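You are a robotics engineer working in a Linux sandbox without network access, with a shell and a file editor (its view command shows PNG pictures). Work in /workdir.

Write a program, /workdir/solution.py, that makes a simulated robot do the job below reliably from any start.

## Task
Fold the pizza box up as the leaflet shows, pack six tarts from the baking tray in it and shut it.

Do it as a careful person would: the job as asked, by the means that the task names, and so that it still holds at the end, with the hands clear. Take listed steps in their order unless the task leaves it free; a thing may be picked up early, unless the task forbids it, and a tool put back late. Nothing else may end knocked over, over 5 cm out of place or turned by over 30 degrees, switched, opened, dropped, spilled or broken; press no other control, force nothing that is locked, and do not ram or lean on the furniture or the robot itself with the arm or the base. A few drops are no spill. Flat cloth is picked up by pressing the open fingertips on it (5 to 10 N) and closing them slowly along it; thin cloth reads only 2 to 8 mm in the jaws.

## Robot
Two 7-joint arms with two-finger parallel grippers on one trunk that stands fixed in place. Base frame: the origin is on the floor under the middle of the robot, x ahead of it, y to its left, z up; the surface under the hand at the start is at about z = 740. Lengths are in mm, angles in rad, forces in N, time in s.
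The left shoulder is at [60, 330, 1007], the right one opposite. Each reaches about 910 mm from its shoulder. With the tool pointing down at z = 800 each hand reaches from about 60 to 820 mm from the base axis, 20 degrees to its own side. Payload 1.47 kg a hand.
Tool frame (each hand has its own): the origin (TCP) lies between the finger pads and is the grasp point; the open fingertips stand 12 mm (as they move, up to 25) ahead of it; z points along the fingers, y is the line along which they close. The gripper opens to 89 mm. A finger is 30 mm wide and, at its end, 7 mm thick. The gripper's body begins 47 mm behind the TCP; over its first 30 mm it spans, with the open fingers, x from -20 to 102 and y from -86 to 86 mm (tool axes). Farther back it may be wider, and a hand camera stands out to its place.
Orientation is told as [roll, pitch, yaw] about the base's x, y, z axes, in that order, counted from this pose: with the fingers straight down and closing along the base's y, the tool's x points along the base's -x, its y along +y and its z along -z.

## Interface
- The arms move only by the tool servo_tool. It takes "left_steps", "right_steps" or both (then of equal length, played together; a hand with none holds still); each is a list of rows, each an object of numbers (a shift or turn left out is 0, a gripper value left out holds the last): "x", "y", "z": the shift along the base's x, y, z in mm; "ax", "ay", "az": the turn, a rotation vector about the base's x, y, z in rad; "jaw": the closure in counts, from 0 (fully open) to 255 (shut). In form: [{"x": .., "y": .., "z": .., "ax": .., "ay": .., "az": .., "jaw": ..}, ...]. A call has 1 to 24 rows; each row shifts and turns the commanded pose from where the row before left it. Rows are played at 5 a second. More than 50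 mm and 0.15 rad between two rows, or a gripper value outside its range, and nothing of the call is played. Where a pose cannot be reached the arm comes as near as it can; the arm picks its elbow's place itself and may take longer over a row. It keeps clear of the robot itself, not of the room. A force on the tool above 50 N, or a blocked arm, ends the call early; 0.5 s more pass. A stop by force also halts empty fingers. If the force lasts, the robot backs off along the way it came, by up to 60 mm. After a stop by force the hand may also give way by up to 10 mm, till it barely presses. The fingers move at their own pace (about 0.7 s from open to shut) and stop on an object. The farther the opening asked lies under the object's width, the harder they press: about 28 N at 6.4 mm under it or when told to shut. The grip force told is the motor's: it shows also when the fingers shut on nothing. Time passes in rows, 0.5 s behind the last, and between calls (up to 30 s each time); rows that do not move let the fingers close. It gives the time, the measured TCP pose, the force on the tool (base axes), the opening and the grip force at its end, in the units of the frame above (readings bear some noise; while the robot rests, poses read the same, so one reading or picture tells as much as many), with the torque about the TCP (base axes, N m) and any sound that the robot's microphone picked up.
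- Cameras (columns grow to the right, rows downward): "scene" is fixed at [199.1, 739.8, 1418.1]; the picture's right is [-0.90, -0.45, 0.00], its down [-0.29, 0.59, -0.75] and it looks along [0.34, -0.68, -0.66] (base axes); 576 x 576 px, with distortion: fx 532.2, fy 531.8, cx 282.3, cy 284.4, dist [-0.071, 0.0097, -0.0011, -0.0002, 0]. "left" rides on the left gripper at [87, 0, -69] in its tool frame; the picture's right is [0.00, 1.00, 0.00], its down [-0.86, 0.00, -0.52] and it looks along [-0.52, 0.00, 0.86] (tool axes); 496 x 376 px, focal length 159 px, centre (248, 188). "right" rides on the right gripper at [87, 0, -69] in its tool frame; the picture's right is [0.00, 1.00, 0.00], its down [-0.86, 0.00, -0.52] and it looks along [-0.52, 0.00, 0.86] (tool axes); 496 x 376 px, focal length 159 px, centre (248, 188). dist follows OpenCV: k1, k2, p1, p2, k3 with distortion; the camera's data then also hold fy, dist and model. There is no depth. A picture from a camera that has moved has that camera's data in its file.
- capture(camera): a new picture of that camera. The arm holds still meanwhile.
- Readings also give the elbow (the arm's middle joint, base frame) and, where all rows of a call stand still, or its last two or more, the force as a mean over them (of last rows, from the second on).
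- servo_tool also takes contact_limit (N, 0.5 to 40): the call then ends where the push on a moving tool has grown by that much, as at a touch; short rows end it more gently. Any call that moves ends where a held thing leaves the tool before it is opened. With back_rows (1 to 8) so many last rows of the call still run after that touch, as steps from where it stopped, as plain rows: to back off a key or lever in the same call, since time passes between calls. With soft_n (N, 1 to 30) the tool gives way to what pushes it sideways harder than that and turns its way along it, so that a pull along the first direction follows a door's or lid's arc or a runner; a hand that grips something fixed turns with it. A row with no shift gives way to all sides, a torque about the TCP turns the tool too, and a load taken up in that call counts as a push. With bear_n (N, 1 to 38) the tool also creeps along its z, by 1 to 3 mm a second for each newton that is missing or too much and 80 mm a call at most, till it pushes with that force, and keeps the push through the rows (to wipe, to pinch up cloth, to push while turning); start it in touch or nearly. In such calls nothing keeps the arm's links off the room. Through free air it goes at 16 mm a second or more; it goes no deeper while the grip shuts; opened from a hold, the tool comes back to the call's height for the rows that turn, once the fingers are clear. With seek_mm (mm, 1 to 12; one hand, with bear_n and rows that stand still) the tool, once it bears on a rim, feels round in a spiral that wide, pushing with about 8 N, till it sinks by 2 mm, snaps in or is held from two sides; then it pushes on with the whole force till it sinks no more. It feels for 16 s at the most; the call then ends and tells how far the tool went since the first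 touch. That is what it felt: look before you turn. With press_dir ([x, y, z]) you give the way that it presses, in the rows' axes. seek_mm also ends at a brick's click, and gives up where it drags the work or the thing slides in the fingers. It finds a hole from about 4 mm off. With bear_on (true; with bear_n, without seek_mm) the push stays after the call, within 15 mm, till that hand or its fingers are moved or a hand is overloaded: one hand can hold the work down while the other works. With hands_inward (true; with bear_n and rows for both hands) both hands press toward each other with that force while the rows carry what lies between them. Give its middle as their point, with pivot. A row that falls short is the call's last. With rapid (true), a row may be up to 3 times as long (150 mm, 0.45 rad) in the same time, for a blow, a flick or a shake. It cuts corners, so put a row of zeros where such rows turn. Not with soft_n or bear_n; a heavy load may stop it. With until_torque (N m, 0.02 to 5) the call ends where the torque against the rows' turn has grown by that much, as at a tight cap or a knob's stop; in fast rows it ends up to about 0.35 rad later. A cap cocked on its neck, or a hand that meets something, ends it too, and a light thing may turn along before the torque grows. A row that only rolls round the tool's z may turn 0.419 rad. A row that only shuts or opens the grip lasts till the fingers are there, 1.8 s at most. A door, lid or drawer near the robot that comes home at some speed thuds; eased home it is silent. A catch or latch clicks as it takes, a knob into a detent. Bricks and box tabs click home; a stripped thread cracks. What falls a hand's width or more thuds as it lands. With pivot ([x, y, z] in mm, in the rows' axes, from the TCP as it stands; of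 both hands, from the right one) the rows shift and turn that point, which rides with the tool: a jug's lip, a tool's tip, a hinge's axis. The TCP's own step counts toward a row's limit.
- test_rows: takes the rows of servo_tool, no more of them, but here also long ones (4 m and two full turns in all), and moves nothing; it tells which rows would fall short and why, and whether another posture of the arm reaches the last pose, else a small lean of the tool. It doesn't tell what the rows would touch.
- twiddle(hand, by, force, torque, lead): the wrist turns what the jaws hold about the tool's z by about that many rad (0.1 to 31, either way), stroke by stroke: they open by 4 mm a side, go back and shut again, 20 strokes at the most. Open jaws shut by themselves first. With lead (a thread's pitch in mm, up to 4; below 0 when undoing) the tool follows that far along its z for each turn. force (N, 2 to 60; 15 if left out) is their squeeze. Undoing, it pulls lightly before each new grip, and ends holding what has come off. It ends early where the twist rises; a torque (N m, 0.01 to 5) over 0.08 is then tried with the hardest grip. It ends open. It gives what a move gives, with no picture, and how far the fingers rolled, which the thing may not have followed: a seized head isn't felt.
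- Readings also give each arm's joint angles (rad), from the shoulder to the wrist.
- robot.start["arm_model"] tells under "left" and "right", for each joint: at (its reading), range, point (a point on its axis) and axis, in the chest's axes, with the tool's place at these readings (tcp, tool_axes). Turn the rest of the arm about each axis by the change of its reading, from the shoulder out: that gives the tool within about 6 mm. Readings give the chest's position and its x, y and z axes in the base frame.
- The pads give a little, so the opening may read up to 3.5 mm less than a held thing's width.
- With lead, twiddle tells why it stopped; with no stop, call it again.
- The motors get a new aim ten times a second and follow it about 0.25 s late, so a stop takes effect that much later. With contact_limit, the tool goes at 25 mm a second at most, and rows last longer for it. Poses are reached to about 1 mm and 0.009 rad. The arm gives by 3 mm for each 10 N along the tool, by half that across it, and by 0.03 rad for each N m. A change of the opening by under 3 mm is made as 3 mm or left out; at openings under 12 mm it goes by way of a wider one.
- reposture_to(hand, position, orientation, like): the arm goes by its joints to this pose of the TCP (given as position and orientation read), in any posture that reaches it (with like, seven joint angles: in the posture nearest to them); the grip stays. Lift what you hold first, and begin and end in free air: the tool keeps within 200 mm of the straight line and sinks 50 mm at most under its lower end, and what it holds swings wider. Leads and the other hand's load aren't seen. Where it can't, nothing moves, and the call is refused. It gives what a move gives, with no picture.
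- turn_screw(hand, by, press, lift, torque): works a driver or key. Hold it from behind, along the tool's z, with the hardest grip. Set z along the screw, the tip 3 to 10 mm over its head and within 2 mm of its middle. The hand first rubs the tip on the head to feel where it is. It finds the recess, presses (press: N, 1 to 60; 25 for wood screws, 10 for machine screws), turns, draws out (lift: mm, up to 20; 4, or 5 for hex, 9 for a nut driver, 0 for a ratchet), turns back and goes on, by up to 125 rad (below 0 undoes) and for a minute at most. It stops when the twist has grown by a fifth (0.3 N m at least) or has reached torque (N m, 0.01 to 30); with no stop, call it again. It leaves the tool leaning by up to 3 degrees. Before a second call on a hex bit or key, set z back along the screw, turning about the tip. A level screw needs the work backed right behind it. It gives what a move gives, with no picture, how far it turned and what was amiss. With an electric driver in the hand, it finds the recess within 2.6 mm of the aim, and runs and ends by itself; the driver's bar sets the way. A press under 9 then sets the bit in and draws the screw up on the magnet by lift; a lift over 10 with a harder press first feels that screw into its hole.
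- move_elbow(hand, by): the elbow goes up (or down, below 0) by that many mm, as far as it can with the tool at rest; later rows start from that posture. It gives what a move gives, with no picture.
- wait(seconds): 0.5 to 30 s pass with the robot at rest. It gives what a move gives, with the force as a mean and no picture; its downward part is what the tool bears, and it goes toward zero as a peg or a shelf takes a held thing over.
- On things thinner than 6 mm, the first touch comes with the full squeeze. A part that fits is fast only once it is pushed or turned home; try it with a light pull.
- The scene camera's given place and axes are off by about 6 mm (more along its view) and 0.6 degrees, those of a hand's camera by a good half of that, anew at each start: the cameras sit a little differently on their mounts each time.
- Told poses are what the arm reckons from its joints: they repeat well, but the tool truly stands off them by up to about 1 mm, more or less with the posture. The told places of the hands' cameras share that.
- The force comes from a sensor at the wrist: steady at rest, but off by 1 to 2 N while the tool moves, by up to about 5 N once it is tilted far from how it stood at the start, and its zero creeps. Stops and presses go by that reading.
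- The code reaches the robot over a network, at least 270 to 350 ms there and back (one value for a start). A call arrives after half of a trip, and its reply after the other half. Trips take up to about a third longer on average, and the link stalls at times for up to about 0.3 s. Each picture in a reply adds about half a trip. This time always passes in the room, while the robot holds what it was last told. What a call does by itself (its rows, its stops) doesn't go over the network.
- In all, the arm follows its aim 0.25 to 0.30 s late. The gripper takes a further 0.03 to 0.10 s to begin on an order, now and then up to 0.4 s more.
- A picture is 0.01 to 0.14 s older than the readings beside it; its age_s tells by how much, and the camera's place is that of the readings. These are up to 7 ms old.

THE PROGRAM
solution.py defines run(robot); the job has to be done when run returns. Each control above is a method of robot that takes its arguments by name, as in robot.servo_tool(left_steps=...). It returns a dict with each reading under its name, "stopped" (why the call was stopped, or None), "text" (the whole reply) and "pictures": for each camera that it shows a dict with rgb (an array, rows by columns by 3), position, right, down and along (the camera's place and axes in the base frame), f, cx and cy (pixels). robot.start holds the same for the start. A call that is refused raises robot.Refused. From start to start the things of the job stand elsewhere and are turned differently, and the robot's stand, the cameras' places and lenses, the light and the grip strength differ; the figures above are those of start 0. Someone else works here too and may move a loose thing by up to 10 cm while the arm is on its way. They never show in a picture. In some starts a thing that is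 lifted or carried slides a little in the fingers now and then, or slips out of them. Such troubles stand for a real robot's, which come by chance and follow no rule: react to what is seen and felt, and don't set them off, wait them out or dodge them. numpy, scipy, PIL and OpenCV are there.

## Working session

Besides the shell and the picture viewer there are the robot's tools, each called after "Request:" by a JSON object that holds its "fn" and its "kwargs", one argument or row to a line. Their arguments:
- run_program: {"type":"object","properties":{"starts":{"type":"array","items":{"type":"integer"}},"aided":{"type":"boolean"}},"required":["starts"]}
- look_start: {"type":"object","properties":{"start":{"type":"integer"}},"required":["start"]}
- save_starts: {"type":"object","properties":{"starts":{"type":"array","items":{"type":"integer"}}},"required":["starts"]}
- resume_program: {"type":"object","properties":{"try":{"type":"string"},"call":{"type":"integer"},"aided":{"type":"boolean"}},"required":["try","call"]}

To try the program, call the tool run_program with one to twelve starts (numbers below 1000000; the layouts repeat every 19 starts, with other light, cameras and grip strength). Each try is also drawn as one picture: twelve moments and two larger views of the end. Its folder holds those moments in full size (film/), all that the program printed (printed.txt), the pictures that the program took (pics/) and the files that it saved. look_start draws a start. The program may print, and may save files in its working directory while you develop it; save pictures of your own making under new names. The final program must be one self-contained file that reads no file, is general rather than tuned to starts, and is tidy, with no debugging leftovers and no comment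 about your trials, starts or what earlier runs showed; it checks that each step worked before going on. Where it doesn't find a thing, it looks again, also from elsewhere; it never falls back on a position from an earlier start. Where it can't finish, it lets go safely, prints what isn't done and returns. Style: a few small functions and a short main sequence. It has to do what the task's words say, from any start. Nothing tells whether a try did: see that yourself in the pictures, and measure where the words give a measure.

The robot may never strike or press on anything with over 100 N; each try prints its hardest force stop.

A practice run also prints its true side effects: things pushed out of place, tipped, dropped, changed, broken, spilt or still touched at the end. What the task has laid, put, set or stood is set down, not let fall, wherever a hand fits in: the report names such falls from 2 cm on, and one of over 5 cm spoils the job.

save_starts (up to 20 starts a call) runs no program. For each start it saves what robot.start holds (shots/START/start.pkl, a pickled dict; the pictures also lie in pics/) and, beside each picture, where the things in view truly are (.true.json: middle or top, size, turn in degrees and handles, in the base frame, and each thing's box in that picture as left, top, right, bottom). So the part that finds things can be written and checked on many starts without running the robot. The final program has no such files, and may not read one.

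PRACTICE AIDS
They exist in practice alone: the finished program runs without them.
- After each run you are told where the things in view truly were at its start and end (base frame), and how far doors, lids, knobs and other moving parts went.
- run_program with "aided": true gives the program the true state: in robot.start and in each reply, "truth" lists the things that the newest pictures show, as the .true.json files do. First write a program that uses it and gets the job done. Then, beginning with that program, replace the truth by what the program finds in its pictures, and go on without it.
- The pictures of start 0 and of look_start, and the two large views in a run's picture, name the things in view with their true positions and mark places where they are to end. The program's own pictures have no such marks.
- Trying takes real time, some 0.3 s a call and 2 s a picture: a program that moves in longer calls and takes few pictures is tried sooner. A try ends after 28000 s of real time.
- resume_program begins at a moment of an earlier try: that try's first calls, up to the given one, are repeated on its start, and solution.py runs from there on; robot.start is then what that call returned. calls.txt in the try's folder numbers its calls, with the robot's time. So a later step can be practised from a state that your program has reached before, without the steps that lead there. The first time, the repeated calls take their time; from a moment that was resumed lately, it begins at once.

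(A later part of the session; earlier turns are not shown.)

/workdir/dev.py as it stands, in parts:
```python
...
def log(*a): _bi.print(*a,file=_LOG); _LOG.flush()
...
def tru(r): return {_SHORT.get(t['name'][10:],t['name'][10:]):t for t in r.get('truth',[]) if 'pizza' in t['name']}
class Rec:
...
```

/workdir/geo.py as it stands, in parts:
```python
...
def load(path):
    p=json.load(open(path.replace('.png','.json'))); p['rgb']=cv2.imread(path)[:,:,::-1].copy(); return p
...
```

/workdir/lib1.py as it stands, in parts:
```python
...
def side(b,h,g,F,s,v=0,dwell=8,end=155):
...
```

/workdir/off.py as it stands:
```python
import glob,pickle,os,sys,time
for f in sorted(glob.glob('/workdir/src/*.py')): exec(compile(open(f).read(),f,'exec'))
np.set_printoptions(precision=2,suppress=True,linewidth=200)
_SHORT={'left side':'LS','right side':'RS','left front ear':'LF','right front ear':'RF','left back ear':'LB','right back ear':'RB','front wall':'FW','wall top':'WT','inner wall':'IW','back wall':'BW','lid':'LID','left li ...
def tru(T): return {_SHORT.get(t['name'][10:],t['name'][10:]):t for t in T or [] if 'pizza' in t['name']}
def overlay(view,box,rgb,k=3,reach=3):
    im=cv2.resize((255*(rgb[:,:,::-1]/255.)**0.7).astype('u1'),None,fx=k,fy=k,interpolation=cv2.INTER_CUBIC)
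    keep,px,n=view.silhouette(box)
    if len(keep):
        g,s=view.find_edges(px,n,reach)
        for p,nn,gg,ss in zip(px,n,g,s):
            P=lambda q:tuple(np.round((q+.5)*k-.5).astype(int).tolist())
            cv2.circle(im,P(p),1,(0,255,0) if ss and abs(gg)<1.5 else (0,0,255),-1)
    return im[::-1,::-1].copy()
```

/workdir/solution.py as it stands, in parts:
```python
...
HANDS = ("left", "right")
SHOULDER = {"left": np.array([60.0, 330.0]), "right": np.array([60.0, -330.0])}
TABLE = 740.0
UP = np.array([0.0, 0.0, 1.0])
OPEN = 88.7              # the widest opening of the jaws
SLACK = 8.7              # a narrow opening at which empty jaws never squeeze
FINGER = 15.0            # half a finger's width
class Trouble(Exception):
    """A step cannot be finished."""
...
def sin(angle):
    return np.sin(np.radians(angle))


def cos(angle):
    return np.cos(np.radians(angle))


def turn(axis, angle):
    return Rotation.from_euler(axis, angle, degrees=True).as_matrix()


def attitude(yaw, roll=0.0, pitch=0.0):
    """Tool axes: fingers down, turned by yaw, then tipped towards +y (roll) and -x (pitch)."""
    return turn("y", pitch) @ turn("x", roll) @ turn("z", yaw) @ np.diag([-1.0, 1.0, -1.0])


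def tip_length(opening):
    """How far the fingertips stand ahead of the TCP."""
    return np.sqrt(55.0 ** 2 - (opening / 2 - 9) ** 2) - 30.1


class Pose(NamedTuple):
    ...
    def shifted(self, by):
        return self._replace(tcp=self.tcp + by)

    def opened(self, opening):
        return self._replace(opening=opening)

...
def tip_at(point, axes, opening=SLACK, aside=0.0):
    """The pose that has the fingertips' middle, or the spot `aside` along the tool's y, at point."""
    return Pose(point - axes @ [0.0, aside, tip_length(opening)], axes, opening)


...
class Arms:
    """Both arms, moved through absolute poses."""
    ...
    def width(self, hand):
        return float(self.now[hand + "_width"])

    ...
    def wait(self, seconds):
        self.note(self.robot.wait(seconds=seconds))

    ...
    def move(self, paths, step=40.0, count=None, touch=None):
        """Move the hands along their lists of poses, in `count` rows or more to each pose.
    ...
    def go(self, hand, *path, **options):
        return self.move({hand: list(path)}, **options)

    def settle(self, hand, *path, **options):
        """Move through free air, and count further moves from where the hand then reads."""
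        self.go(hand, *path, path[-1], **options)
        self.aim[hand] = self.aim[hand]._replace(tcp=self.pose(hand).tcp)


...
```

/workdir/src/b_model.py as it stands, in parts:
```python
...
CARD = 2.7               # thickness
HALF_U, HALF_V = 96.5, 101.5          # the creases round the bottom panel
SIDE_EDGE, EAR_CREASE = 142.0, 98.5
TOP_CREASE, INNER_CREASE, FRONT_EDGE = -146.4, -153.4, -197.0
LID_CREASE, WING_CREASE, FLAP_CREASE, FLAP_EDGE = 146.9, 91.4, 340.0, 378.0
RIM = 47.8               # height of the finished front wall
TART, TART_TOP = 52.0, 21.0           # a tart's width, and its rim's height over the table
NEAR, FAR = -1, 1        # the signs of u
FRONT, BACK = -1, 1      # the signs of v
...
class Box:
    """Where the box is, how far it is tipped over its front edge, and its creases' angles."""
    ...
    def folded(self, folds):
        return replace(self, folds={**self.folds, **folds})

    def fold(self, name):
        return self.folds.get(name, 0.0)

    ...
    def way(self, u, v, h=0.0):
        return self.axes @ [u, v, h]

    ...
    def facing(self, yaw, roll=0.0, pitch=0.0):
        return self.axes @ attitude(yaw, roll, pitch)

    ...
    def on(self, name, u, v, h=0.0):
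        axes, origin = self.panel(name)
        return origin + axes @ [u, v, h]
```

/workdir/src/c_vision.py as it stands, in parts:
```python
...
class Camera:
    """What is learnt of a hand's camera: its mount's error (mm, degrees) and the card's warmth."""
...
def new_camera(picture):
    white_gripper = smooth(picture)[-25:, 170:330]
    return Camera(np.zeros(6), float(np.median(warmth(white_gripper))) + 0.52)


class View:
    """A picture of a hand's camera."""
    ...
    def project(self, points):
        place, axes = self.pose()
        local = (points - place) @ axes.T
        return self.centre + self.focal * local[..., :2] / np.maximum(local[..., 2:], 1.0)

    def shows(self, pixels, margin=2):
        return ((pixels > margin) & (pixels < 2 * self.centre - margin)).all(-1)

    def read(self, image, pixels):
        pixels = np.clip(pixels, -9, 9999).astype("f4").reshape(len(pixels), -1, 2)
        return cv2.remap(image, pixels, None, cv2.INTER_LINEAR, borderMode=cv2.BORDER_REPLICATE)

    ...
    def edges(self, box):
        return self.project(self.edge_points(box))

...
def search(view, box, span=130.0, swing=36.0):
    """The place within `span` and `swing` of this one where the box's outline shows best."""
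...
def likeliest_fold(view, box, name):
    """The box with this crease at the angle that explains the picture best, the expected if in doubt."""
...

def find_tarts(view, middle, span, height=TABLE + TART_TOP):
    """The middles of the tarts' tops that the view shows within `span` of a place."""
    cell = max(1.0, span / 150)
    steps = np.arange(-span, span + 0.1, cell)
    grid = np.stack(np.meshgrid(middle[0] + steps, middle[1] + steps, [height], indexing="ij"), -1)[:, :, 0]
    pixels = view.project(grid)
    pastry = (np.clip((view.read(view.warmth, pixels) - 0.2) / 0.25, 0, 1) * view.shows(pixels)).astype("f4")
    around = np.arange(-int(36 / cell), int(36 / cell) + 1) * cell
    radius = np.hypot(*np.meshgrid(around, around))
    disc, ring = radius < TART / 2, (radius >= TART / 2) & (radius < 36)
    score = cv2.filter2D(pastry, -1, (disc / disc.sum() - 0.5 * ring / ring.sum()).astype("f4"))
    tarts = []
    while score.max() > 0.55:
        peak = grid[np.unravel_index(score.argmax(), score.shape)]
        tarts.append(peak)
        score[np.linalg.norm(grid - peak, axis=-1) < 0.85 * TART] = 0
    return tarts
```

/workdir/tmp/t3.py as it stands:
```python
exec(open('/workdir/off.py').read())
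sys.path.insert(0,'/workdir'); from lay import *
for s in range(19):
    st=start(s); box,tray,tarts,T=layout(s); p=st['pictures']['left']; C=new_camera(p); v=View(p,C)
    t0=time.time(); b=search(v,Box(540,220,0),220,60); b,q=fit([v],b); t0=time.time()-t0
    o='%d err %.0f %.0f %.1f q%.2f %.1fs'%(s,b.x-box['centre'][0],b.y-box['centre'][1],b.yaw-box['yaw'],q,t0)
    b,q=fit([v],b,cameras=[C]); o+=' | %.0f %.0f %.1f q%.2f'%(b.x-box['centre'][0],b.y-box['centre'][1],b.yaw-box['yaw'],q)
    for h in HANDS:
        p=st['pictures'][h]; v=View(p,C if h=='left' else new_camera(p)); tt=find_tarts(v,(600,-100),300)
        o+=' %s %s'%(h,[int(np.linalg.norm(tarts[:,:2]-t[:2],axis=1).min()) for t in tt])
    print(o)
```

View /workdir/tmp/a.png

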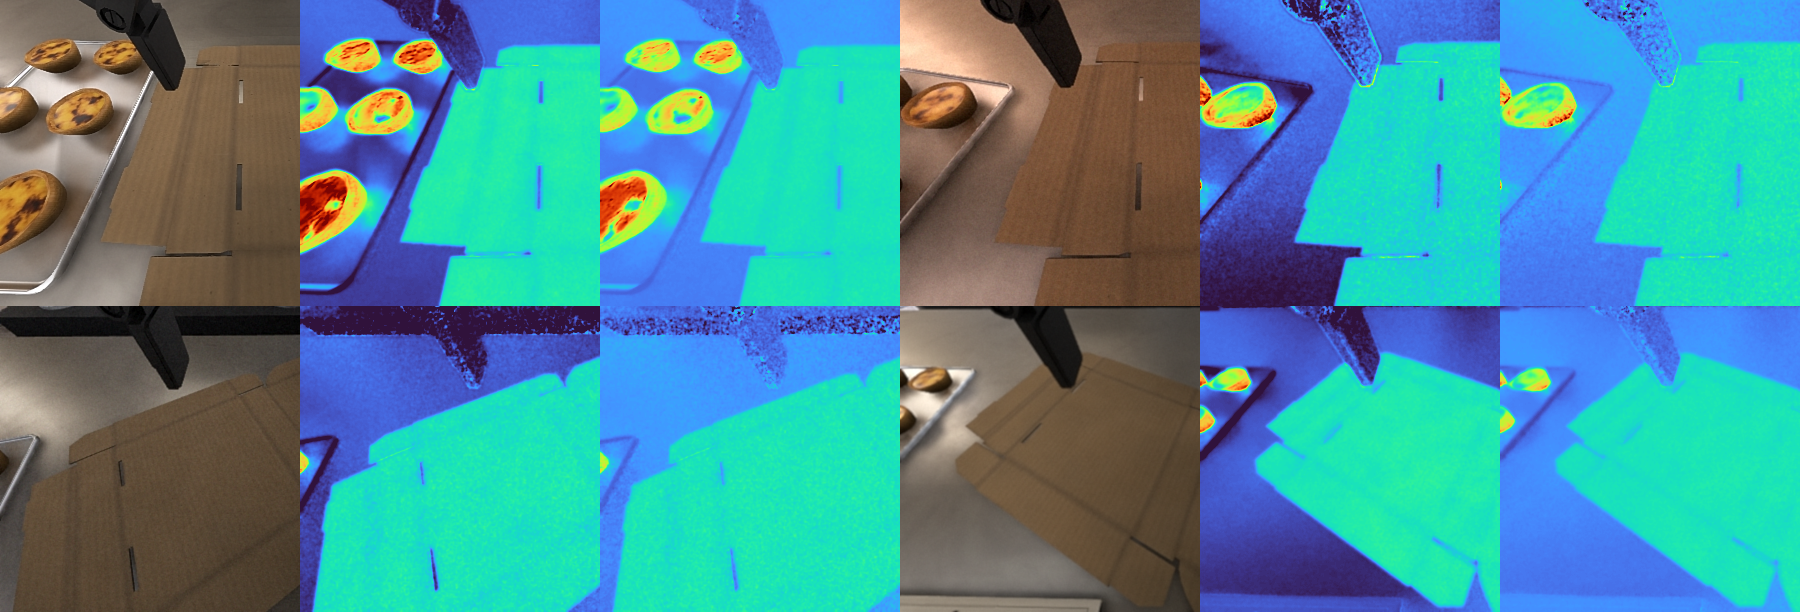

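```bash
cd /workdir; python3 - <<'E'
s=open('/workdir/src/c_vision.py').read()
a=s.index('def find_tarts(')
s=s[:a]+'''def find_tarts(view, middle, span, height=TABLE + TART_TOP):
    """The middles of the tarts' tops that the view shows within `span` of a place."""
    cell = max(1.0, span / 150)
    steps = np.arange(-span, span + 0.1, cell)
    grid = np.stack(np.broadcast_arrays(middle[0] + steps[:, None], middle[1] + steps, height), -1)
    pixels = view.project(grid)
    pastry = (np.clip(view.read(view.warmth, pixels), -0.15, 0.35) * view.shows(pixels)).astype("f4")
    around = np.arange(-int(34 / cell), int(34 / cell) + 1) * cell
    radius = np.hypot(*np.meshgrid(around, around))

    def mean(inner, outer):
        ring = ((radius >= inner) & (radius < outer)).astype("f4")
        return cv2.filter2D(pastry, -1, ring / ring.sum())

    score = (mean(18, TART / 2) - mean(TART / 2, 34)) * (mean(0, TART / 2) > 0.17)
    tarts = []
    while score.max() > 0.12:
        peak = grid[np.unravel_index(score.argmax(), score.shape)]
        tarts.append(peak)
        score[np.linalg.norm(grid - peak, axis=-1) < 0.85 * TART] = 0
    return tarts

'''
open('/workdir/src/c_vision.py','w').write(s)
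s=open('/workdir/src/b_model.py').read().replace('52.0, 21.0','52.0, 23.0')
open('/workdir/src/b_model.py','w').write(s)
E
python3 tmp/t3.py | cut -d'|' -f2
cat > src/d_job.py <<'E'

# ----------------------------------------------------------------------------------- looking

class Job:
    """The robot, its cameras and what is known of the box and the tray."""

    def __init__(self, robot):
        self.robot, self.arms = robot, Arms(robot)
        self.cameras = {hand: new_camera(robot.start["pictures"][hand]) for hand in HANDS}
        self.box = None
        self.tarts = []

    def view(self, hand, pose=None):
        if pose is not None:
            self.arms.go(hand, pose, pose)
        return View(self.robot.capture(camera=hand)["pictures"][hand], self.cameras[hand])

    def lookouts(self, hand):
        """Poses from which this hand sees the box, the best first."""
        box = self.box
        high = 270 if box.fold("back") > 15 else 150
        v = 130 if hand == "left" else -110
        return [Pose(box.at(u, v + dv, high + dh), box.facing(180), SLACK)
                for u, dv, dh in ((-40, 0, 0), (0, -20, 70), (-70, 30, 120))]

    def measure(self, hand, *creases):
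        """Look at the box and bring its place and these creases' angles up to date."""
        for pose in self.lookouts(hand):
            view = self.view(hand, pose)
            for start in (lambda: self.box, lambda: search(view, self.box)):
                box, share = fit([view], start())
                for name in creases:
                    box = likeliest_fold(view, box, name)
                box, share = fit([view], box, creases, reaches=(8, 6, 3, 3))
                if share > 0.5:
                    self.box = box
                    return box
        raise Trouble("the box is not to be seen")


def attempts(what, count=3):
    """Count tries at a step; the caller leaves the loop once the step has worked."""
    yield from range(count)
    raise Trouble(what)


def find_blank(job):
    camera, guess = job.cameras["left"], Box(540, 220, 0)
    view = View(job.robot.start["pictures"]["left"], camera)
    for x, y in ((450, 250), (550, 100), (500, 400), (None, None)):
        box, share = fit([view], search(view, guess, 240, 72), cameras=[camera])
        if share > 0.6:
            job.box = box
            return
        camera.mount = np.zeros(6)
        if x is not None:
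            view = job.view("left", Pose(np.array([x, y, TABLE + 300]), attitude(0), OPEN))
    raise Trouble("the blank is not to be seen")


def find_tray(job):
    """Find the tarts, from above those that show in the first pictures."""
    middle = np.array([600.0, -120.0, TABLE])
    for hand in HANDS:
        seen = find_tarts(View(job.robot.start["pictures"][hand], job.cameras[hand]), middle, 300)
        if len(seen) >= 4:
            middle = np.r_[np.median(seen, axis=0)[:2], TABLE]
    job.tarts = []
    for shift in ((-60, 0, 220), (-60, -80, 220), (-60, 80, 220), (-140, 0, 300)):
        view = job.view("right", Pose(middle + shift, attitude(-90), OPEN))
        job.tarts += [tart for tart in find_tarts(view, middle, 250)
                      if all(np.linalg.norm(tart - other) > 40 for other in job.tarts)]
        if len(job.tarts) >= 6:
            return
    raise Trouble("six tarts are not to be seen")


def tray_edge(job):
    """The y of the tray's edge on the box's side."""
    return max(tart[1] for tart in job.tarts) + 45


def calibrate(job):
    """Learn how the cameras sit on the hands, from views of the flat blank."""
    arms = job.arms
    for _ in attempts("the cameras' views of the blank do not agree"):
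        box = job.box
        views = []
        for yaw, u in ((90, 0), (135, -20), (180, 0)):
            arms.move({"left": [Pose(box.at(u, 150, 130), box.facing(yaw), SLACK)] * 2,
                       "right": [Pose(box.at(u, -130, 130), box.facing(-yaw), SLACK)] * 2})
            views += [job.view(hand) for hand in HANDS]
        box, _ = fit(views[-2:-1], search(views[-2], box))
        job.box, share = fit(views, box, cameras=list(job.cameras.values()), reaches=(16, 12, 8, 6, 3, 3))
        if share > 0.6:
            break
    for view in views[-2:]:
        bottom = np.array([job.box.at(u, v) for u in (-50, 0, 50) for v in (-50, -25, 0, 25, 50)])
        view.camera.card += float(np.median(view.read(view.warmth, view.project(bottom))))

E
cat > src/e_fold.py <<'E'

# ------------------------------------------------------------------------- the flat blank

def slanted(hand, point, box):
    """Fingers slanted by 45 degrees, away from the other hand, with their lowest edge at point."""
    axes = box.facing(90, -45) if hand == "left" else box.facing(270, 45)
    return tip_at(point + UP * FINGER * sin(45), axes)


def drag_blank(job, target):
    """Slide the blank towards target under the fingertips of both hands."""
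    box = job.box

    def hands(place, height):
        return {"right": [slanted("right", place.at(0, -70, height), place)],
                "left": [slanted("left", place.at(0, 170, height), place)]}

    job.arms.move(hands(box, 60))
    view = job.view("left")
    box, share = fit([view], search(view, box))
    if share < 0.3 or np.linalg.norm(box.at(0, 0) - job.box.at(0, 0)) > 25:
        return
    job.arms.move(hands(box, 30))
    job.arms.move(hands(box, CARD - 8), count=5)
    end = Box(*(1.15 * np.array([target.x, target.y, target.yaw]) - 0.15 * np.array([box.x, box.y, box.yaw])))
    job.arms.move(hands(end, CARD - 8), step=10, count=max(4, int(abs(end.yaw - box.yaw) / 2)))
    job.arms.move(hands(end, 100), step=15)
    job.box = target


def bring_blank(job):
    """Lay the blank beside the tray, where both hands reach all its edges."""
    find_blank(job)
    job.arms.go("left", job.arms.aim["left"]._replace(axes=attitude(90), opening=SLACK))
    find_tray(job)
    x = np.mean(job.tarts, axis=0)[0] - 130
    target = Box(np.clip(x, 445, 500), tray_edge(job) + 250, -15)
    for _ in attempts("the blank cannot be moved into reach", 6):
        box = job.box
        if np.hypot(box.x - target.x, box.y - target.y) < 12 and abs(box.yaw - target.yaw) < 5:
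            break
        drag_blank(job, target)
        view = job.view("left", Pose(job.box.at(0, 100, 220), job.box.facing(90), SLACK))
        job.box, _ = fit([view], search(view, job.box), cameras=[view.camera])
    calibrate(job)


def hold_down(job, hand, u, v, push=32.0):
    """Press the bottom panel to the table."""
    arms = job.arms
    contact = slanted(hand, job.box.at(u, v, CARD), job.box)
    arms.settle(hand, contact.shifted(UP * 80), contact.shifted(UP * 5), step=25)
    free, give = arms.force(hand), arms.give(hand)
    arms.go(hand, contact.shifted(-give @ UP * push * 0.8), count=5)
    arms.go(hand, arms.aim[hand].shifted(give @ (arms.force(hand) - free - UP * push)), count=2)


def let_up(job, hand):
    pose = job.arms.pose(hand).opened(SLACK)._replace(axes=job.arms.aim[hand].axes)
    job.arms.go(hand, pose.shifted(UP * 3), pose.shifted(UP * 130), count=3)


def other(hand):
    return HANDS[hand == "left"]


def break_crease(job, hand, crease, inward, length, axes, top):
    """Push on a flat panel's free edge and lift it by friction, so that its crease keeps a bend.

    Returns the point of the crease as it was felt.
    """
    arms, holder = job.arms, other(hand)
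    lift = 290.0 / length          # a stiff crease's moment over the panel's length
    push = 2.6 * lift
    hold = arms.aim[holder]

    def at(distance, height, force=np.zeros(3)):
        return tip_at(crease - inward * (distance + FINGER) + UP * height + arms.give(hand) @ force, axes)

    arms.settle(hand, at(length + 6, 90), at(length + 6, 15), at(length + 6, 5))
    arms.go(hand, at(length + 5, 0, -UP * 3), count=2)
    arms.move({hand: [at(length, 0, inward * push * 0.7 - UP * 6)],
               holder: [hold.shifted(-arms.give(holder) @ inward * push * 0.4)]}, count=4)
    crease = arms.pose(hand).opened(SLACK).tip + inward * (length + FINGER)
    path = [at(length, 0, inward * push - UP * 3)]
    for angle in np.r_[0:20:3, 22:top + 1:4]:
        along, normal = inward * cos(angle) - UP * sin(angle), inward * sin(angle) + UP * cos(angle)
        path.append(at(length * cos(angle), length * sin(angle),
                       push * along + lift * min(1, angle / 15) * normal))
    arms.go(hand, *path)
    arms.move({hand: [at(length + 8, length * sin(top) - 8), at(length + 8, 3)], holder: [hold, hold]}, count=3)
    return crease


def roll_side(job, crease, inward, end):
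    """Get under a side that stands off the table and bend it well past upright."""
    arms, box, give = job.arms, job.box, job.arms.give("left")

    def at(distance, height, v, push=6.0, press=0.0):
        point = crease - inward * (distance + FINGER) + UP * height + box.way(0, v)
        return tip_at(point + give @ (inward * push - UP * press), box.facing(180))

    def against(angle, v):
        return at(33 * cos(angle) + CARD / 2 * sin(angle), CARD / 2 * (1 - cos(angle)) + 33 * sin(angle),
                  v, 7.5 * sin(angle), -7.5 * cos(angle))

    arms.go("left", at(43, 3, 0, 1), at(37, 12, 0, 3), at(30, 20, 0, 5), at(20, 28, 5), at(10, 32, 15),
            against(90, 30), against(105, 45), *[against(angle, 55) for angle in (120, 135, 145, end)])
    arms.wait(8)
    arms.go("left", at(-22, 30, 55), at(-5, 38, 55), at(20, 45, 55), at(25, 90, 55), step=15)


def fold_sides(job):
    job.measure("left")
    job.arms.go("left", job.arms.aim["left"].shifted(job.box.way(0, 60)))
    hold_down(job, "right", 15, -35)
    job.measure("left")
    for su in (NEAR, FAR):
        name = ("side", su)
        for attempt in attempts("a side wall does not stay up"):
            box = job.box
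            crease, inward = box.at(su * HALF_U, 0), box.way(-su, 0)
            if box.fold(name) < 12:
                crease = break_crease(job, "left", crease, inward, SIDE_EDGE - HALF_U, box.facing(180), 50)
            else:
                start = tip_at(box.at(su * (SIDE_EDGE + 8 + FINGER), 0, 3), box.facing(180))
                job.arms.settle("left", start.shifted(UP * 90), start)
            roll_side(job, crease, inward, 153 + 3 * attempt)
            job.box = box.folded({name: 85.0, ("ear", su, FRONT): -10.0, ("ear", su, BACK): -10.0})
            if job.measure("left", name).fold(name) > 76:
                break


def fold_ear(job, hand, su, sv):
    """Sweep an ear round its upright crease with the shut fingers."""
    name = ("ear", su, sv)
    for _ in attempts("an ear does not stay folded in"):
        box = job.box

        def at(angle, height=10.0):
            clear = 11 * abs(sin(angle)) + FINGER * abs(cos(angle)) + CARD / 2
            along, inward = 30 * cos(angle) + clear * sin(angle), 30 * sin(angle) - clear * cos(angle)
            return tip_at(box.at(su * (HALF_U - inward), sv * (EAR_CREASE + along), height), box.facing(180))

        start = at(0).shifted(box.way(su * 24, 0))
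        job.arms.settle(hand, start.shifted(UP * 70), start)
        job.arms.go(hand, *[at(angle) for angle in np.linspace(0, 152, 13)], step=15)
        job.arms.wait(5)
        job.arms.go(hand, at(130), at(100), at(80), at(65), at(65, 80), step=20)
        job.box = box.folded({name: 88.0})
        if job.measure(hand, name).fold(name) > 60:
            job.box = job.box.folded({name: 88.0})
            return


def fold_ears(job):
    for su in (FAR, NEAR):
        fold_ear(job, "left", su, BACK)
    let_up(job, "right")
    job.arms.go("right", tip_at(job.box.at(0, -200, 130), job.box.facing(225)))
    hold_down(job, "left", 0, 10)
    job.measure("right")
    for su in (FAR, NEAR):
        fold_ear(job, "right", su, FRONT)


# ------------------------------------------------------------------------------- the front

def pushing_front(job, wall, bend, lean, push, overlap, opening=0.0):
    """The back of the right hand's fingers on the front panels' free edge, pushing to the crease."""
    top = bend / 2 if bend < 28 else bend - 12
    box = job.box.folded({"front": wall, "top": top, "inner": bend - top})
    axes, panel = box.facing(180, -lean), box.panel("inner")[0]
    along = -panel[:, 1] if wall + bend > 90 + lean else -axes[:, 2]
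    shoulder = box.on("inner", 0, FRONT_EDGE, -CARD / 2) - overlap * along
    corner = axes @ [0, 6, 5]
    if wall + bend > 90 + lean:
        corner -= panel[:, 2] * max(0, corner @ panel[:, 2])
    force = push * box.panel("front")[0][:, 1]
    return tip_at(shoulder + corner + job.arms.give("right") @ force, axes, opening, -opening / 2 - 7)


def raise_front(job):
    """Buckle the front panels at the wall's top and walk the wall upright. True if it was felt."""
    arms, box = job.arms, job.box
    if box.fold("front") < 7:
        arms.go("right", tip_at(box.at(0, -210, 100), box.facing(150)))
        break_crease(job, "right", box.at(0, -HALF_V), box.way(0, 1), -FRONT_EDGE - HALF_V, box.facing(90), 46)
    start = tip_at(box.at(0, FRONT_EDGE - 16.5, 7), box.facing(180, -25), 0, -7)
    arms.settle("right", start.shifted(UP * 33), start)
    free = arms.force("right")
    arms.go("right", pushing_front(job, 12, 0, 25, 0, 9), pushing_front(job, 12, 0, 25, 7, 9), count=2)
    for stage in ((16, 3, 25, 9, 9), (20, 8, 25, 11, 9), (25, 18, 25, 12, 9), (28, 30, 25, 12, 9),
                  (30, 42, 25, 9, 9), (33, 56, 25, 6, 9), (36, 70, 22, 4, 9), (40, 85, 15, 4, 8),
                  (50, 82, 8, 3, 7), (62, 78, 0, 3, 6), (75, 76, 0, 3, 5), (84, 77, 0, 3, 4),
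                  (90, 80, 0, 3, 3), (90, 86, 0, 4, 3)):
        arms.go("right", pushing_front(job, *stage), count=2)
    arms.go("right", *[pushing_front(job, 90, 86, 0, 4, 3, opening) for opening in range(13, 56, 6)])


def roll_front_over(job):
    """With a finger on either side of the wall, turn the inner wall down and pinch it to the wall."""
    arms, box = job.arms, job.box

    def inner_finger(depth, height, opening, press=0.0):
        point = box.at(0, depth - HALF_V, height) - arms.give("right") @ UP * press
        return tip_at(point, box.facing(180), opening, -opening / 2)

    for bend, reach, opening in ((95, 30, 55), (105, 32, 54), (115, 34, 48), (125, 36, 42),
                                 (135, 38, 38), (145, 40, 33), (153, 42, 29)):
        arms.go("right", inner_finger(6.5 + reach * sin(bend) - CARD / 2 * cos(bend),
                                      45.5 + reach * cos(bend) + CARD / 2 * sin(bend), opening, 6), count=2)
    arms.go("right", inner_finger(27, 4, 29, 2), count=2)
    for opening in (23, 17, 11, 0):
        arms.go("right", inner_finger(opening / 2 + max(opening, 9.7) / 2 - CARD / 2, 4, opening), count=3)
    arms.go("right", inner_finger(18, 6, 29), count=3)
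    arms.go("right", inner_finger(18, 80, 29), count=4)


def press_front_home(job):
    arms = job.arms
    top = tip_at(job.box.at(0, 6 - HALF_V, RIM), job.box.facing(180), 0)
    arms.settle("right", top.shifted(UP * 25), top.shifted(UP * 5))
    give = arms.give("right")
    arms.go("right", *[top.shifted(-give @ UP * push) for push in (5, 10, 15, 20, 25, 30, 30)], count=3)
    arms.go("right", top.shifted(UP * 25), count=3)


def fold_front(job):
    job.arms.heard = ""
    raise_front(job)
    roll_front_over(job)
    press_front_home(job)
    job.box = job.box.folded({"front": 89.5, "top": 90.0, "inner": 90.0, ("side", NEAR): 89.0, ("side", FAR): 89.0})
    if "click" not in job.arms.heard:
        raise Trouble("the front wall's tabs have not clicked home")
    job.arms.go("right", job.lookouts("right")[0])
    let_up(job, "left")

E
cat > src/f_lid.py <<'E'

# --------------------------------------------------------------------- the lid, wings and flap

WALL_MIDDLE = -98.0      # the v of the double front wall's middle


def with_front_at(box, x, y, yaw):
    return replace(box, x=x + WALL_MIDDLE * sin(yaw), y=y - WALL_MIDDLE * cos(yaw), yaw=yaw)


def grip_front(job):
    """Take the box by its front wall with the right hand."""
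    arms = job.arms
    for _ in attempts("the front wall cannot be gripped"):
        box = job.measure("right")
        grip = Pose(box.at(0, WALL_MIDDLE, 14 + tip_length(9)), box.facing(180), 40.0)
        arms.settle("right", grip.shifted(UP * 50))
        if arms.go("right", grip, touch=6, step=10):
            arms.go("right", grip.opened(0), count=4)
            if 6 < arms.width("right") < 13:
                return
        arms.go("right", arms.aim["right"].opened(40), count=3)
        arms.go("right", grip.shifted(UP * 70))


def carrying(job, target):
    """The pose of the right hand that brings the box it holds to target."""
    grip, box = job.arms.aim["right"], job.box
    rotation = target.axes @ box.axes.T
    return Pose(target.at(0, 0) + rotation @ (grip.tcp - box.at(0, 0)), rotation @ grip.axes, 0.0)


def carry(job, x, y, yaw):
    target = with_front_at(job.box, x, y, yaw)
    job.arms.go("right", carrying(job, target), step=15, count=int(abs(yaw - job.box.yaw) / 2) + 1)
    job.box = target


def lid_place(job):
    return 490.0, max(130.0, tray_edge(job) + 50)


def pinching(box, name, u, v, slant, opening, back=0.0):
    """The left hand's jaws round a panel, tips at (u, v), pointing to the front but for slant."""
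    axes = box.panel(name)[0] @ turn("z", slant) @ attitude(180, -90)
    return Pose(box.on(name, u, v) - axes[:, 2] * (tip_length(CARD) + back), axes, opening)


def pinch(job, grip):
    """Shut the left hand's jaws at this pose. True if they hold card."""
    job.arms.go("left", grip.opened(0), count=5)
    return 1.5 < job.arms.width("left") < 6


def raise_lid(job):
    arms = job.arms
    arms.go("left", tip_at(job.box.at(0, 200, 200), job.box.facing(150)))
    grip_front(job)
    carry(job, *lid_place(job), 20)

    def at_flap(box, opening=0.0, back=0.0):
        return pinching(box, "flap", 0, FLAP_EDGE - 20, 0, opening, back)

    def swing(back, lid, tilt):
        target = replace(job.box, tilt=tilt).folded({"back": back, "lid": lid})
        arms.move({"left": [at_flap(target)], "right": [carrying(job, target)]}, count=4)
        job.box = target

    for _ in attempts("the back wall does not stay raised"):
        box = job.measure("left", "back")
        if box.fold("back") > 25:
            return
        for tilt in (3, 6, 9, 12, 15):
            target = replace(job.box, tilt=tilt).folded({"back": -3.0, "lid": -2.0})
            arms.go("right", carrying(job, target), count=2)
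            job.box = target
        arms.go("left", Pose(box.at(0, 450, 220), box.facing(180, -45), 80), at_flap(job.box, 80, 60))
        arms.settle("left", at_flap(job.box, 80))
        if not pinch(job, at_flap(job.box)):
            raise Trouble("missed flap")
        for stage in ((5, 3, 10), (13, 5, 5), (20, 8, 0), (35, 8, 0), (50, 8, 0), (65, 8, 0), (80, 8, 0), (90, 8, 0)):
            swing(*stage)
        arms.wait(6)
        arms.go("left", *[at_flap(job.box.folded({"back": back, "lid": lid}))
                          for back, lid in ((80, 6), (70, 4), (60, 2), (48, 0))], count=2)
        job.box = job.box.folded({"back": 48.0, "lid": 0.0})
        arms.go("left", at_flap(job.box, 60), count=4)
        arms.go("left", at_flap(job.box, 60, 60), count=4)
        job.box = job.box.folded({"back": 35.0, "lid": 4.0})


def bend_panel(job, name, u, v, slant, top, rest, dwell):
    """Pinch a wing or the flap, bend it to `top` and let it go at the angle at which it will rest."""
    arms, box = job.arms, job.box

    def at(angle, opening=0.0, back=0.0):
        return pinching(box.folded({name: angle}), name, u, v, slant, opening, back)

    now = box.fold(name)
    arms.go("left", at(now, 70, 35).shifted(np.array([0, 30, 110])), step=30)
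    arms.settle("left", at(now, 70, 35), at(now, 70), step=25)
    if pinch(job, at(now)):
        arms.go("left", *[at(angle) for angle in np.r_[now:top:7.5, top]])
        arms.wait(dwell)
        arms.go("left", *[at(angle) for angle in np.r_[top:rest:-7.5, rest]])
        now = rest
    arms.go("left", at(now, 30), count=3)
    arms.go("left", at(now, 30, 100), step=25)
    job.box = box.folded({name: float(now)})


def fold_wings_and_flap(job):
    x, y = lid_place(job)
    for name, yaw, u, v, slant, top, rest, dwell in ((("wing", FAR), 25, 118.4, 275, -70, 146, 86, 8),
                                                     (("wing", NEAR), -15, -119.4, 290, 60, 146, 86, 8),
                                                     ("flap", 10, 0, FLAP_EDGE - 18, 0, 115, 60, 0.5)):
        carry(job, x, y, yaw)
        job.measure("left", "back")
        for _ in attempts("a wing or the flap does not stay folded"):
            bend_panel(job, name, u, v, slant, top, rest, dwell)
            if job.measure("left", "back", name).fold(name) > rest - 12:
                break


# ------------------------------------------------------------------------------------ tarts

SLOTS = [(u, v) for v in (40, -35) for u in (56, -56, 0)]


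def tart_axes(*places):
    """Fingers down, leaning away from the robot as far as it takes to reach all these places."""
    for lean in (0, 8, 16, 24, 32):
        axes = attitude(180, 0, -lean)
        wrists = [place - axes[:, 2] * 265 for place in places]
        if all(np.linalg.norm(wrist[:2] - SHOULDER["right"]) < 685 for wrist in wrists):
            break
    return axes


def pack_tart(job, tart, slot):
    arms = job.arms
    goal = job.box.at(*slot)
    axes = tart_axes(tart, goal)
    low = 8 + FINGER * abs(axes[2, 0])

    def around(place, height, opening):
        centre = np.r_[place[:2], TABLE + 18]
        return Pose(centre + axes[:, 2] * ((18 - low) / -axes[2, 2] - tip_length(TART)) + UP * height, axes, opening)

    view = job.view("right", around(tart, 80, 70).shifted(np.array([-30.0, 0, 0])))
    seen = find_tarts(view, tart, 60)
    if not seen:
        return
    tart = min(seen, key=lambda found: np.linalg.norm(found - tart))
    arms.go("right", around(tart, 40, 70), around(tart, 10, 70), around(tart, 0, 70), step=30)
    arms.go("right", around(tart, 0, 46), count=4)
    job.view("right")
    arms.go("right", around(tart, 60, 46), around(goal, 60, 46), around(goal, 30, 46), step=30)
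    job.view("right")
    arms.go("right", around(goal, 9, 46), around(goal, -1, 46), step=10)
    arms.go("right", around(goal, -1, 60), count=3)
    arms.go("right", around(goal, 90, 60), step=30)


def pack_tarts(job):
    arms = job.arms
    carry(job, 450, tray_edge(job) + 30, 0)
    arms.go("left", Pose(job.box.at(-50, 300, 300), job.box.facing(180, -30), SLACK))
    grip = arms.aim["right"].opened(40)
    arms.go("right", grip, count=3)
    arms.go("right", grip.shifted(UP * 80))
    tarts = list(job.tarts)
    for slot, tart in zip(SLOTS, tarts):
        job.measure("right")
        pack_tart(job, tart, slot)


# ---------------------------------------------------------------------------------- shutting

def pushing_lid(box, back, lid, reach, lean, opening=0.0):
    """The left hand's front finger on the lid's outside, `reach` from the lid's crease."""
    box = box.folded({"back": back, "lid": lid})
    axes, inward = box.facing(180, -lean), box.panel("lid")[0][:, 2]
    corners = [(0, 0, 0), (0, 7, 0), (0, 13, -5)] + [(0, -7, 0)] * (opening == 0)
    proud = max(inward @ axes @ corner for corner in corners)
    return tip_at(box.on("lid", 0, LID_CREASE + reach, -CARD / 2 - proud), axes, opening, opening / 2)


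def shut_lid(job):
    arms = job.arms
    box = job.measure("right")

    def tucking(v, height):
        return tip_at(box.at(0, v, height), box.facing(180, 45), 60, 30)

    rest = tip_at(box.at(0, -94, RIM + 5), box.facing(180, 45), 0)
    arms.settle("right", rest.shifted(UP * 40), rest.shifted(UP * 7))
    free, give = arms.force("right"), arms.give("right")
    arms.go("right", rest.shifted(-give @ UP * 10), count=4)
    arms.go("right", arms.aim["right"].shifted(give @ (arms.force("right") - free - UP * 12)), count=2)

    behind = -box.panel("lid")[0][:, 2]
    back, lid = box.fold("back"), box.fold("lid")
    arms.go("left", Pose(box.at(0, 400, 260), box.facing(180, -40), 0),
            pushing_lid(box, back, lid, 185, 55).shifted(behind * 40),
            pushing_lid(box, back, lid, 172, 55).shifted(behind * 12))
    arms.go("left", *[pushing_lid(box, *stage) for stage in (
        (42, 6, 170, 55), (55, 9, 165, 48), (70, 13, 155, 40), (85, 18, 145, 32), (90, 28, 130, 26),
        (90, 36, 120, 22), (90, 42, 110, 20), (90, 48, 100, 20), (90, 54, 90, 20), (90, 60, 82, 20))], count=3)
    arms.go("left", *[pushing_lid(box, 90, 60, 80, 20, opening) for opening in range(15, 86, 7)])
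    arms.go("left", pushing_lid(box, 90, 65, 79, 20, 85), count=3)
    rest = arms.pose("right").opened(0)
    arms.go("right", rest.shifted(box.way(0, -3, 3)), rest.shifted(box.way(0, -45, 15)), count=3)
    arms.move({"right": [tucking(-135, 88)], "left": [pushing_lid(box, 90, 75, 79, 20, 85)]}, count=5)
    arms.go("right", *[tucking(v, height) for v, height in ((-108, 83), (-101, 79), (-94, 77), (-88, 75),
                                                            (-82, 75), (-77, 75))], count=3)
    for lid, v, height in ((78, -79, 67), (81, -81, 60), (84, -83, 57)):
        arms.move({"right": [tucking(v, height)], "left": [pushing_lid(box, 90, lid, 78, 20, 85)]}, count=3)
    arms.go("right", tucking(-100, 58), tucking(-130, 75), count=3)
    arms.go("left", *[pushing_lid(box, 90, lid, 77, 16, 85) for lid in (86, 89, 91, 93)], count=3)
    arms.wait(3)
    leave = pushing_lid(box, 90, 90, 70, 16, 85)
    arms.go("left", leave.shifted(UP * 10), leave.shifted(UP * 100), count=3)
    arms.go("right", tucking(-200, 150))
    job.box = box.folded({"back": 88.0, "lid": 92.0, "flap": 86.0})
    job.measure("left", "lid")


STEPS = (("bring the blank into reach", bring_blank), ("fold the sides up", fold_sides),
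         ("fold the ears in", fold_ears), ("fold and lock the front wall", fold_front),
         ("raise the back wall", raise_lid), ("fold the wings and the flap", fold_wings_and_flap),
         ("pack the tarts", pack_tarts), ("shut the lid", shut_lid))

E
cat >> dev.py <<'E'
RESUME=None; STOP=None
def _state(job): return dict(cameras={h:(c.mount,c.card) for h,c in job.cameras.items()},box=job.box and (job.box.x,job.box.y,job.box.yaw,job.box.tilt,job.box.folds),aim={h:tuple(p) for h,p in job.arms.aim.items()},now={k:v for k,v in job.arms.now.items() if k!='pictures'},model=job.arms.model,rest={k:v for k,v in job.__dict__.items() if k not in('robot','arms','cameras','box')})
def _bs(b): return '%.1f,%.1f,y%.1f '%(b.x,b.y,b.yaw)
_measure=Job.measure
def _m(job,hand,*cr,**kw):
    _pk.dump((_state(job),hand,cr),open('meas%03d.pkl'%job.robot.n,'wb'))
    b=_measure(job,hand,*cr,**kw); T=tru(job.robot.truth); e=''
    if 'box' in T: e='err %.1f %.1f %.1f'%(b.x-T['box']['centre'][0],b.y-T['box']['centre'][1],b.yaw-T['box']['yaw'])
    log('   MEAS',hand,_bs(b),e,' '.join('%s=%.0f'%(c,b.fold(c)) for c in cr),'q%.2f'%_Q[-1]); return b
Job.measure=_m
_fit=fit; _Q=[0]
def fit(*a,**k):
    r=_fit(*a,**k); _Q.append(r[1])
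    if k.get('cameras'): log('   CAL',_bs(r[0]),'q%.2f'%r[1],[c.mount for c in k['cameras']])
    return r
def run(robot):
    first=0
    if RESUME:
        st=_pk.load(open(_glob.glob('/workdir/runs/%s/step%d.pkl'%RESUME)[0],'rb')); first=RESUME[1]
        rec=Rec(robot,st['n']); job=Job.__new__(Job); job.robot=rec; job.__dict__.update(st['rest'])
        job.arms=Arms.__new__(Arms); job.arms.__dict__.update(robot=rec,now=st['now'],model=st['model'],aim={h:Pose(*p) for h,p in st['aim'].items()},heard='')
        job.cameras={h:Camera(*c) for h,c in st['cameras'].items()}; job.box=Box(*st['box'])
    else: rec=Rec(robot); job=Job(rec)
    try:
        for i,(what,step) in list(enumerate(STEPS))[first:STOP]:
            _pk.dump(dict(_state(job),n=rec.n),open('step%d.pkl'%i,'wb')); log('=== STEP',i,what,'call',rec.n)
            step(job)
        log('=== DONE',rec.seen)
    except Exception as e:
        log('=== FAIL',''.join(_tb.format_exc().splitlines(True)[-7:])); 
        for c in ('left','right','scene'): rec.capture(camera=c)
E
cat > mk <<'E'
#!/bin/bash
# mk [python lines appended]
cd /workdir; cat src/*.py dev.py > solution.py; for l in "$@"; do echo "$l" >> solution.py; done; python3 -c "import ast;ast.parse(open('solution.py').read())"
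E
chmod +x mk; ./mk
```

```text
 -0 1 0.3 q0.93 left [2, 1, 3, 1, 5, 4] right [1, 1, 2, 1, 3, 219]
 -3 -2 0.0 q0.99 left [7, 7, 7, 9, 7, 9, 197] right [6, 5, 5, 5, 6]
 1 -3 -0.6 q0.98 left [2, 5, 2, 3] right [2, 3, 3, 5, 4]
 -4 -1 -0.1 q0.90 left [6, 6, 5, 7, 6, 6] right [6, 8, 7, 10, 9, 11]
 4 -0 -0.1 q0.99 left [2, 1, 2, 3, 5, 311] right [4, 10, 4, 7, 139, 187]
 0 -4 0.2 q0.98 left [3, 6, 3, 6, 4, 4, 153] right [9, 8, 7, 8, 8, 15]
 0 -1 0.6 q0.98 left [1, 1, 2, 1] right [3, 3, 4, 2, 4]
 5 4 0.2 q0.90 left [9, 9, 10] right [10, 14, 18, 11, 13]
 -4 1 0.5 q0.82 left [5, 5, 4, 4] right [7, 10, 13, 7, 10]
 2 -3 -0.3 q0.94 left [1, 2, 0, 1, 2] right [8, 10, 11, 7, 9]
 -3 -5 -0.6 q0.97 left [7, 8, 9, 9] right [5, 5, 9, 2, 3]
 -5 -2 -0.3 q0.83 left [7, 11, 6, 8, 6, 5] right [2, 2, 3, 3, 2, 2]
 -1 -3 0.1 q0.89 left [6, 7, 7, 3] right [3, 5, 3, 7, 5]
 -4 -2 0.1 q0.92 left [6, 5, 6, 6, 6] right [5, 4, 3, 2]
 -0 -1 -0.1 q0.89 left [0, 1, 1, 1] right [0, 1, 2, 1, 2]
 6 -2 -0.1 q0.82 left [4, 7, 3, 4, 4] right [2, 4, 4, 2]
 2 -3 0.2 q0.85 left [2, 2, 4, 2] right [2, 2, 2, 2, 3, 2]
 5 -5 -0.3 q0.84 left [6, 7, 5, 6, 5] right [1, 1, 1, 3, 2]
 0 -3 0.5 q0.90 left [3, 2, 4, 3, 2, 1] right [2, 3, 1, 2, 5, 6]
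```

Request:
{"fn": "run_program", "kwargs": {
  "starts": [0],
  "aided": true
}}

```text
start 0: the program ran to its end; ended at 39 s after 19 calls; force stops 1, the hardest at 50 N; side effects: pizza box is still touched; pizza box lid is still touched; picture: runs/054_start0/film.png
truly, at the start (base frame, mm): pizza box middle [590.0, 131.0, 741.0], turned 0.0 degrees; tart middle [659.0, -205.0, 754.0], turned 14.0 degrees; pizza box inside top [590.0, 132.0, 743.0], turned 0.0 degrees; tart middle [661.0, -122.0, 754.0], turned -43.0 degrees; tart middle [493.0, -118.0, 754.0], turned 89.0 degrees; tart middle [577.0, -120.0, 754.0], turned -157.0 degrees; tart middle [491.0, -201.0, 754.0], turned 146.0 degrees; tart middle [575.0, -203.0, 754.0], turned -100.0 degrees; pizza box left side middle [471.0, 130.0, 741.0], turned to 0.0 degrees (shut 90.0, open 0.0); baking tray middle [576.0, -162.0, 744.0], turned 89.0 degrees; pizza box left front ear middle [472.0, 3.0, 741.0], turned to -0.0 degrees (shut 90.0, open 0.0); pizza box left back ear middle [471.0, 254.0, 741.0], turned to 0.0 degrees (shut 90.0, open 0.0); rinse arm middle [655.0, -360.0, 762.0], turned 0.0 degrees; wash nozzle middle [545.0, -515.0, 764.0], turned -90.0 degrees; wash arm middle [655.0, -435.0, 764.0], turned 0.0 degrees; pizza box front wall middle [591.0, 6.0, 741.0], turned to -0.0 degrees (shut 90.0, open 0.0)
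truly, at the end (base frame, mm): pizza box middle [501.0, 173.0, 741.0], turned -2.0 degrees; pizza box inside top [501.0, 175.0, 743.0], turned -2.0 degrees; pizza box front wall middle [497.0, 49.0, 742.0], turned to 0.1 degrees (shut 90.0, open 0.0); pizza box back wall middle [505.0, 297.0, 741.0], turned to -0.0 degrees (shut 90.0, open 0.0); pizza box lid middle [509.0, 416.0, 741.0], turned to 0.0 degrees (shut 90.0, open 0.0); pizza box wall top middle [496.0, 23.0, 742.0], turned to 0.0 degrees (shut 90.0, open 0.0); pizza box left front ear middle [378.0, 50.0, 742.0], turned to 0.1 degrees (shut 90.0, open 0.0); pizza box inner wall middle [495.0, -3.0, 742.0], turned to -0.0 degrees (shut 90.0, open 0.0); pizza box left side middle [382.0, 177.0, 742.0], turned to 0.1 degrees (shut 90.0, open 0.0); pizza box left lid wing middle [399.0, 423.0, 742.0], turned to 1.2 degrees (shut 90.0, open 0.0); pizza box left back ear middle [386.0, 300.0, 742.0], turned to 0.0 degrees (shut 90.0, open 0.0); pizza box right lid wing middle [618.0, 416.0, 742.0], turned to 0.5 degrees (shut 90.0, open 0.0); pizza box right back ear middle [624.0, 293.0, 742.0], turned to 0.2 degrees (shut 90.0, open 0.0); pizza box right front ear middle [616.0, 42.0, 742.0], turned to 0.0 degrees (shut 90.0, open 0.0); pizza box lid flap middle [512.0, 530.0, 742.0], turned to 0.1 degrees (shut 90.0, open 0.0); pizza box right side middle [620.0, 169.0, 742.0], turned to 0.1 degrees (shut 90.0, open 0.0)
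truly, parts that move: pizza box left side turns from 90 (shut) to 0 (open) degrees: 0 at the start, 0 to 0.1 on the way, 0.1 at the end; pizza box left front ear turns from 90 (shut) to 0 (open) degrees: -0 at the start, -0 to 0.1 on the way, 0.1 at the end; pizza box left back ear turns from 90 (shut) to 0 (open) degrees: 0 at the start, 0 to 0 on the way, 0 at the end; pizza box front wall turns from 90 (shut) to 0 (open) degrees: -0 at the start, -0 to 0.2 on the way, 0.1 at the end; pizza box inner wall turns from 90 (shut) to 0 (open) degrees: 0 at the start, 0 to 0 on the way, -0 at the end; pizza box wall top turns from 90 (shut) to 0 (open) degrees: 0 at the start, 0 to 0 on the way, 0 at the end; pizza box lid turns from 90 (shut) to 0 (open) degrees: 0 at the start, 0 to 0.1 on the way, 0 at the end; pizza box back wall turns from 90 (shut) to 0 (open) degrees: -0 at the start, -0.1 to -0 on the way, -0 at the end
```

```bash
cd /workdir; cat $(ls -d runs/* | tail -1)/log.txt | cut -c1-170
```

```text
=== STEP 0 bring the blank into reach call 0
   CAL 589.9,132.4,y0.3  q0.93 [array([ 0.2,  1. , -1.6, -0.1,  0.4,  0.3])]
1  L 445,125,1049 F[ 0. -0.1 0.2] w9.2   box=590,131,741,y0,t0
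2  R 514,-160,959 F[-0.1 -0.2 0.1] w88.7   
3 cap right   
4  L 589,319,827 F[ 0.2 -0.4 0.4] w9.2 R 590,44,828 F[ 0. -0.2 0.5] w7.9   
5 cap left   
6  L 587,318,797 F[ 0.1 -0.1 -0.1] w9.2 R 589,41,797 F[-0.1 -0.5 0.9] w7.9   
7  L 588,317,770 F[-5.1 -0.3 15.7] w9.5 R 590,41,770 F[-4.9 -3.2 12.3] w7.9   box=591,131,741,y0,t0
8  L 485,363,769 F[ 0.5 0.5 16.8] w7.6 R 405,98,770 F[ 5.1 -3.5 11.5] w8.5   box=519,162,742,y0,t0
9  L 481,361,868 F[0. 0.1 0.1] w7.6 R 399,99,867 F[-0.4 -0.6 0.9] w7.9   box=517,162,742,y0,t0
10  L 473,271,960 F[0.2 0.3 0.2] w7.6   
11 cap left   
   CAL 513.7,161.2,y-0.0  q0.86 [array([-0.1,  1.3, -1.9, -0.3,  0.1,  0.1])]
12  L 514,348,828 F[0.4 0. 0.2] w7.6 R 512,74,828 F[-0.2 -0.5 0.7] w7.9   
13 cap left   
14  L 512,342,797 F[ 0.1 -0.1 0.3] w7.6 R 513,68,798 F[-0.1 -0.3 0.7] w7.9   
15  L 512,342,770 F[-6.1 -0.4 18.6] w7.9 R 513,68,770 F[-4. -3.9 13. ] w7.9   box=518,162,741,y0,t0
16  L 500,355,771 F[ 0. -0.1 0.5] w7.6 R 457,84,771 F[ 0.1 -0.5 0.8] w7.6 stopped in row 9 (left hand): the force on the tool passed its limit a  box=501,173,742,y-2,t0
=== FAIL     ~~~~~~~~~~^^^^^^^^^^^^^
  File "solution.py", line 629, in drag_blank
    job.arms.move(hands(end, CARD - 8), step=10, count=max(4, int(abs(end.yaw - box.yaw) / 2)))
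    ~~~~~~~~~~~~~^^^^^^^^^^^^^^^^^^^^^^^^^^^^^^^^^^^^^^^^^^^^^^^^^^^^^^^^^^^^^^^^^^^^^^^^^^^^^^
  File "solution.py", line 163, in move
    raise Trouble("a move was stopped: " + stop)
<run_path>.Trouble: a move was stopped: stopped in row 9 (left hand): the force on the tool passed its limit at 50 N (the readings are from after the stop); the commanded

17 cap left   box=501,173,741,y-2,t0
18 cap right   box=501,173,742,y-2,t0
19 cap scene   box=501,173,741,y-2,t0
```

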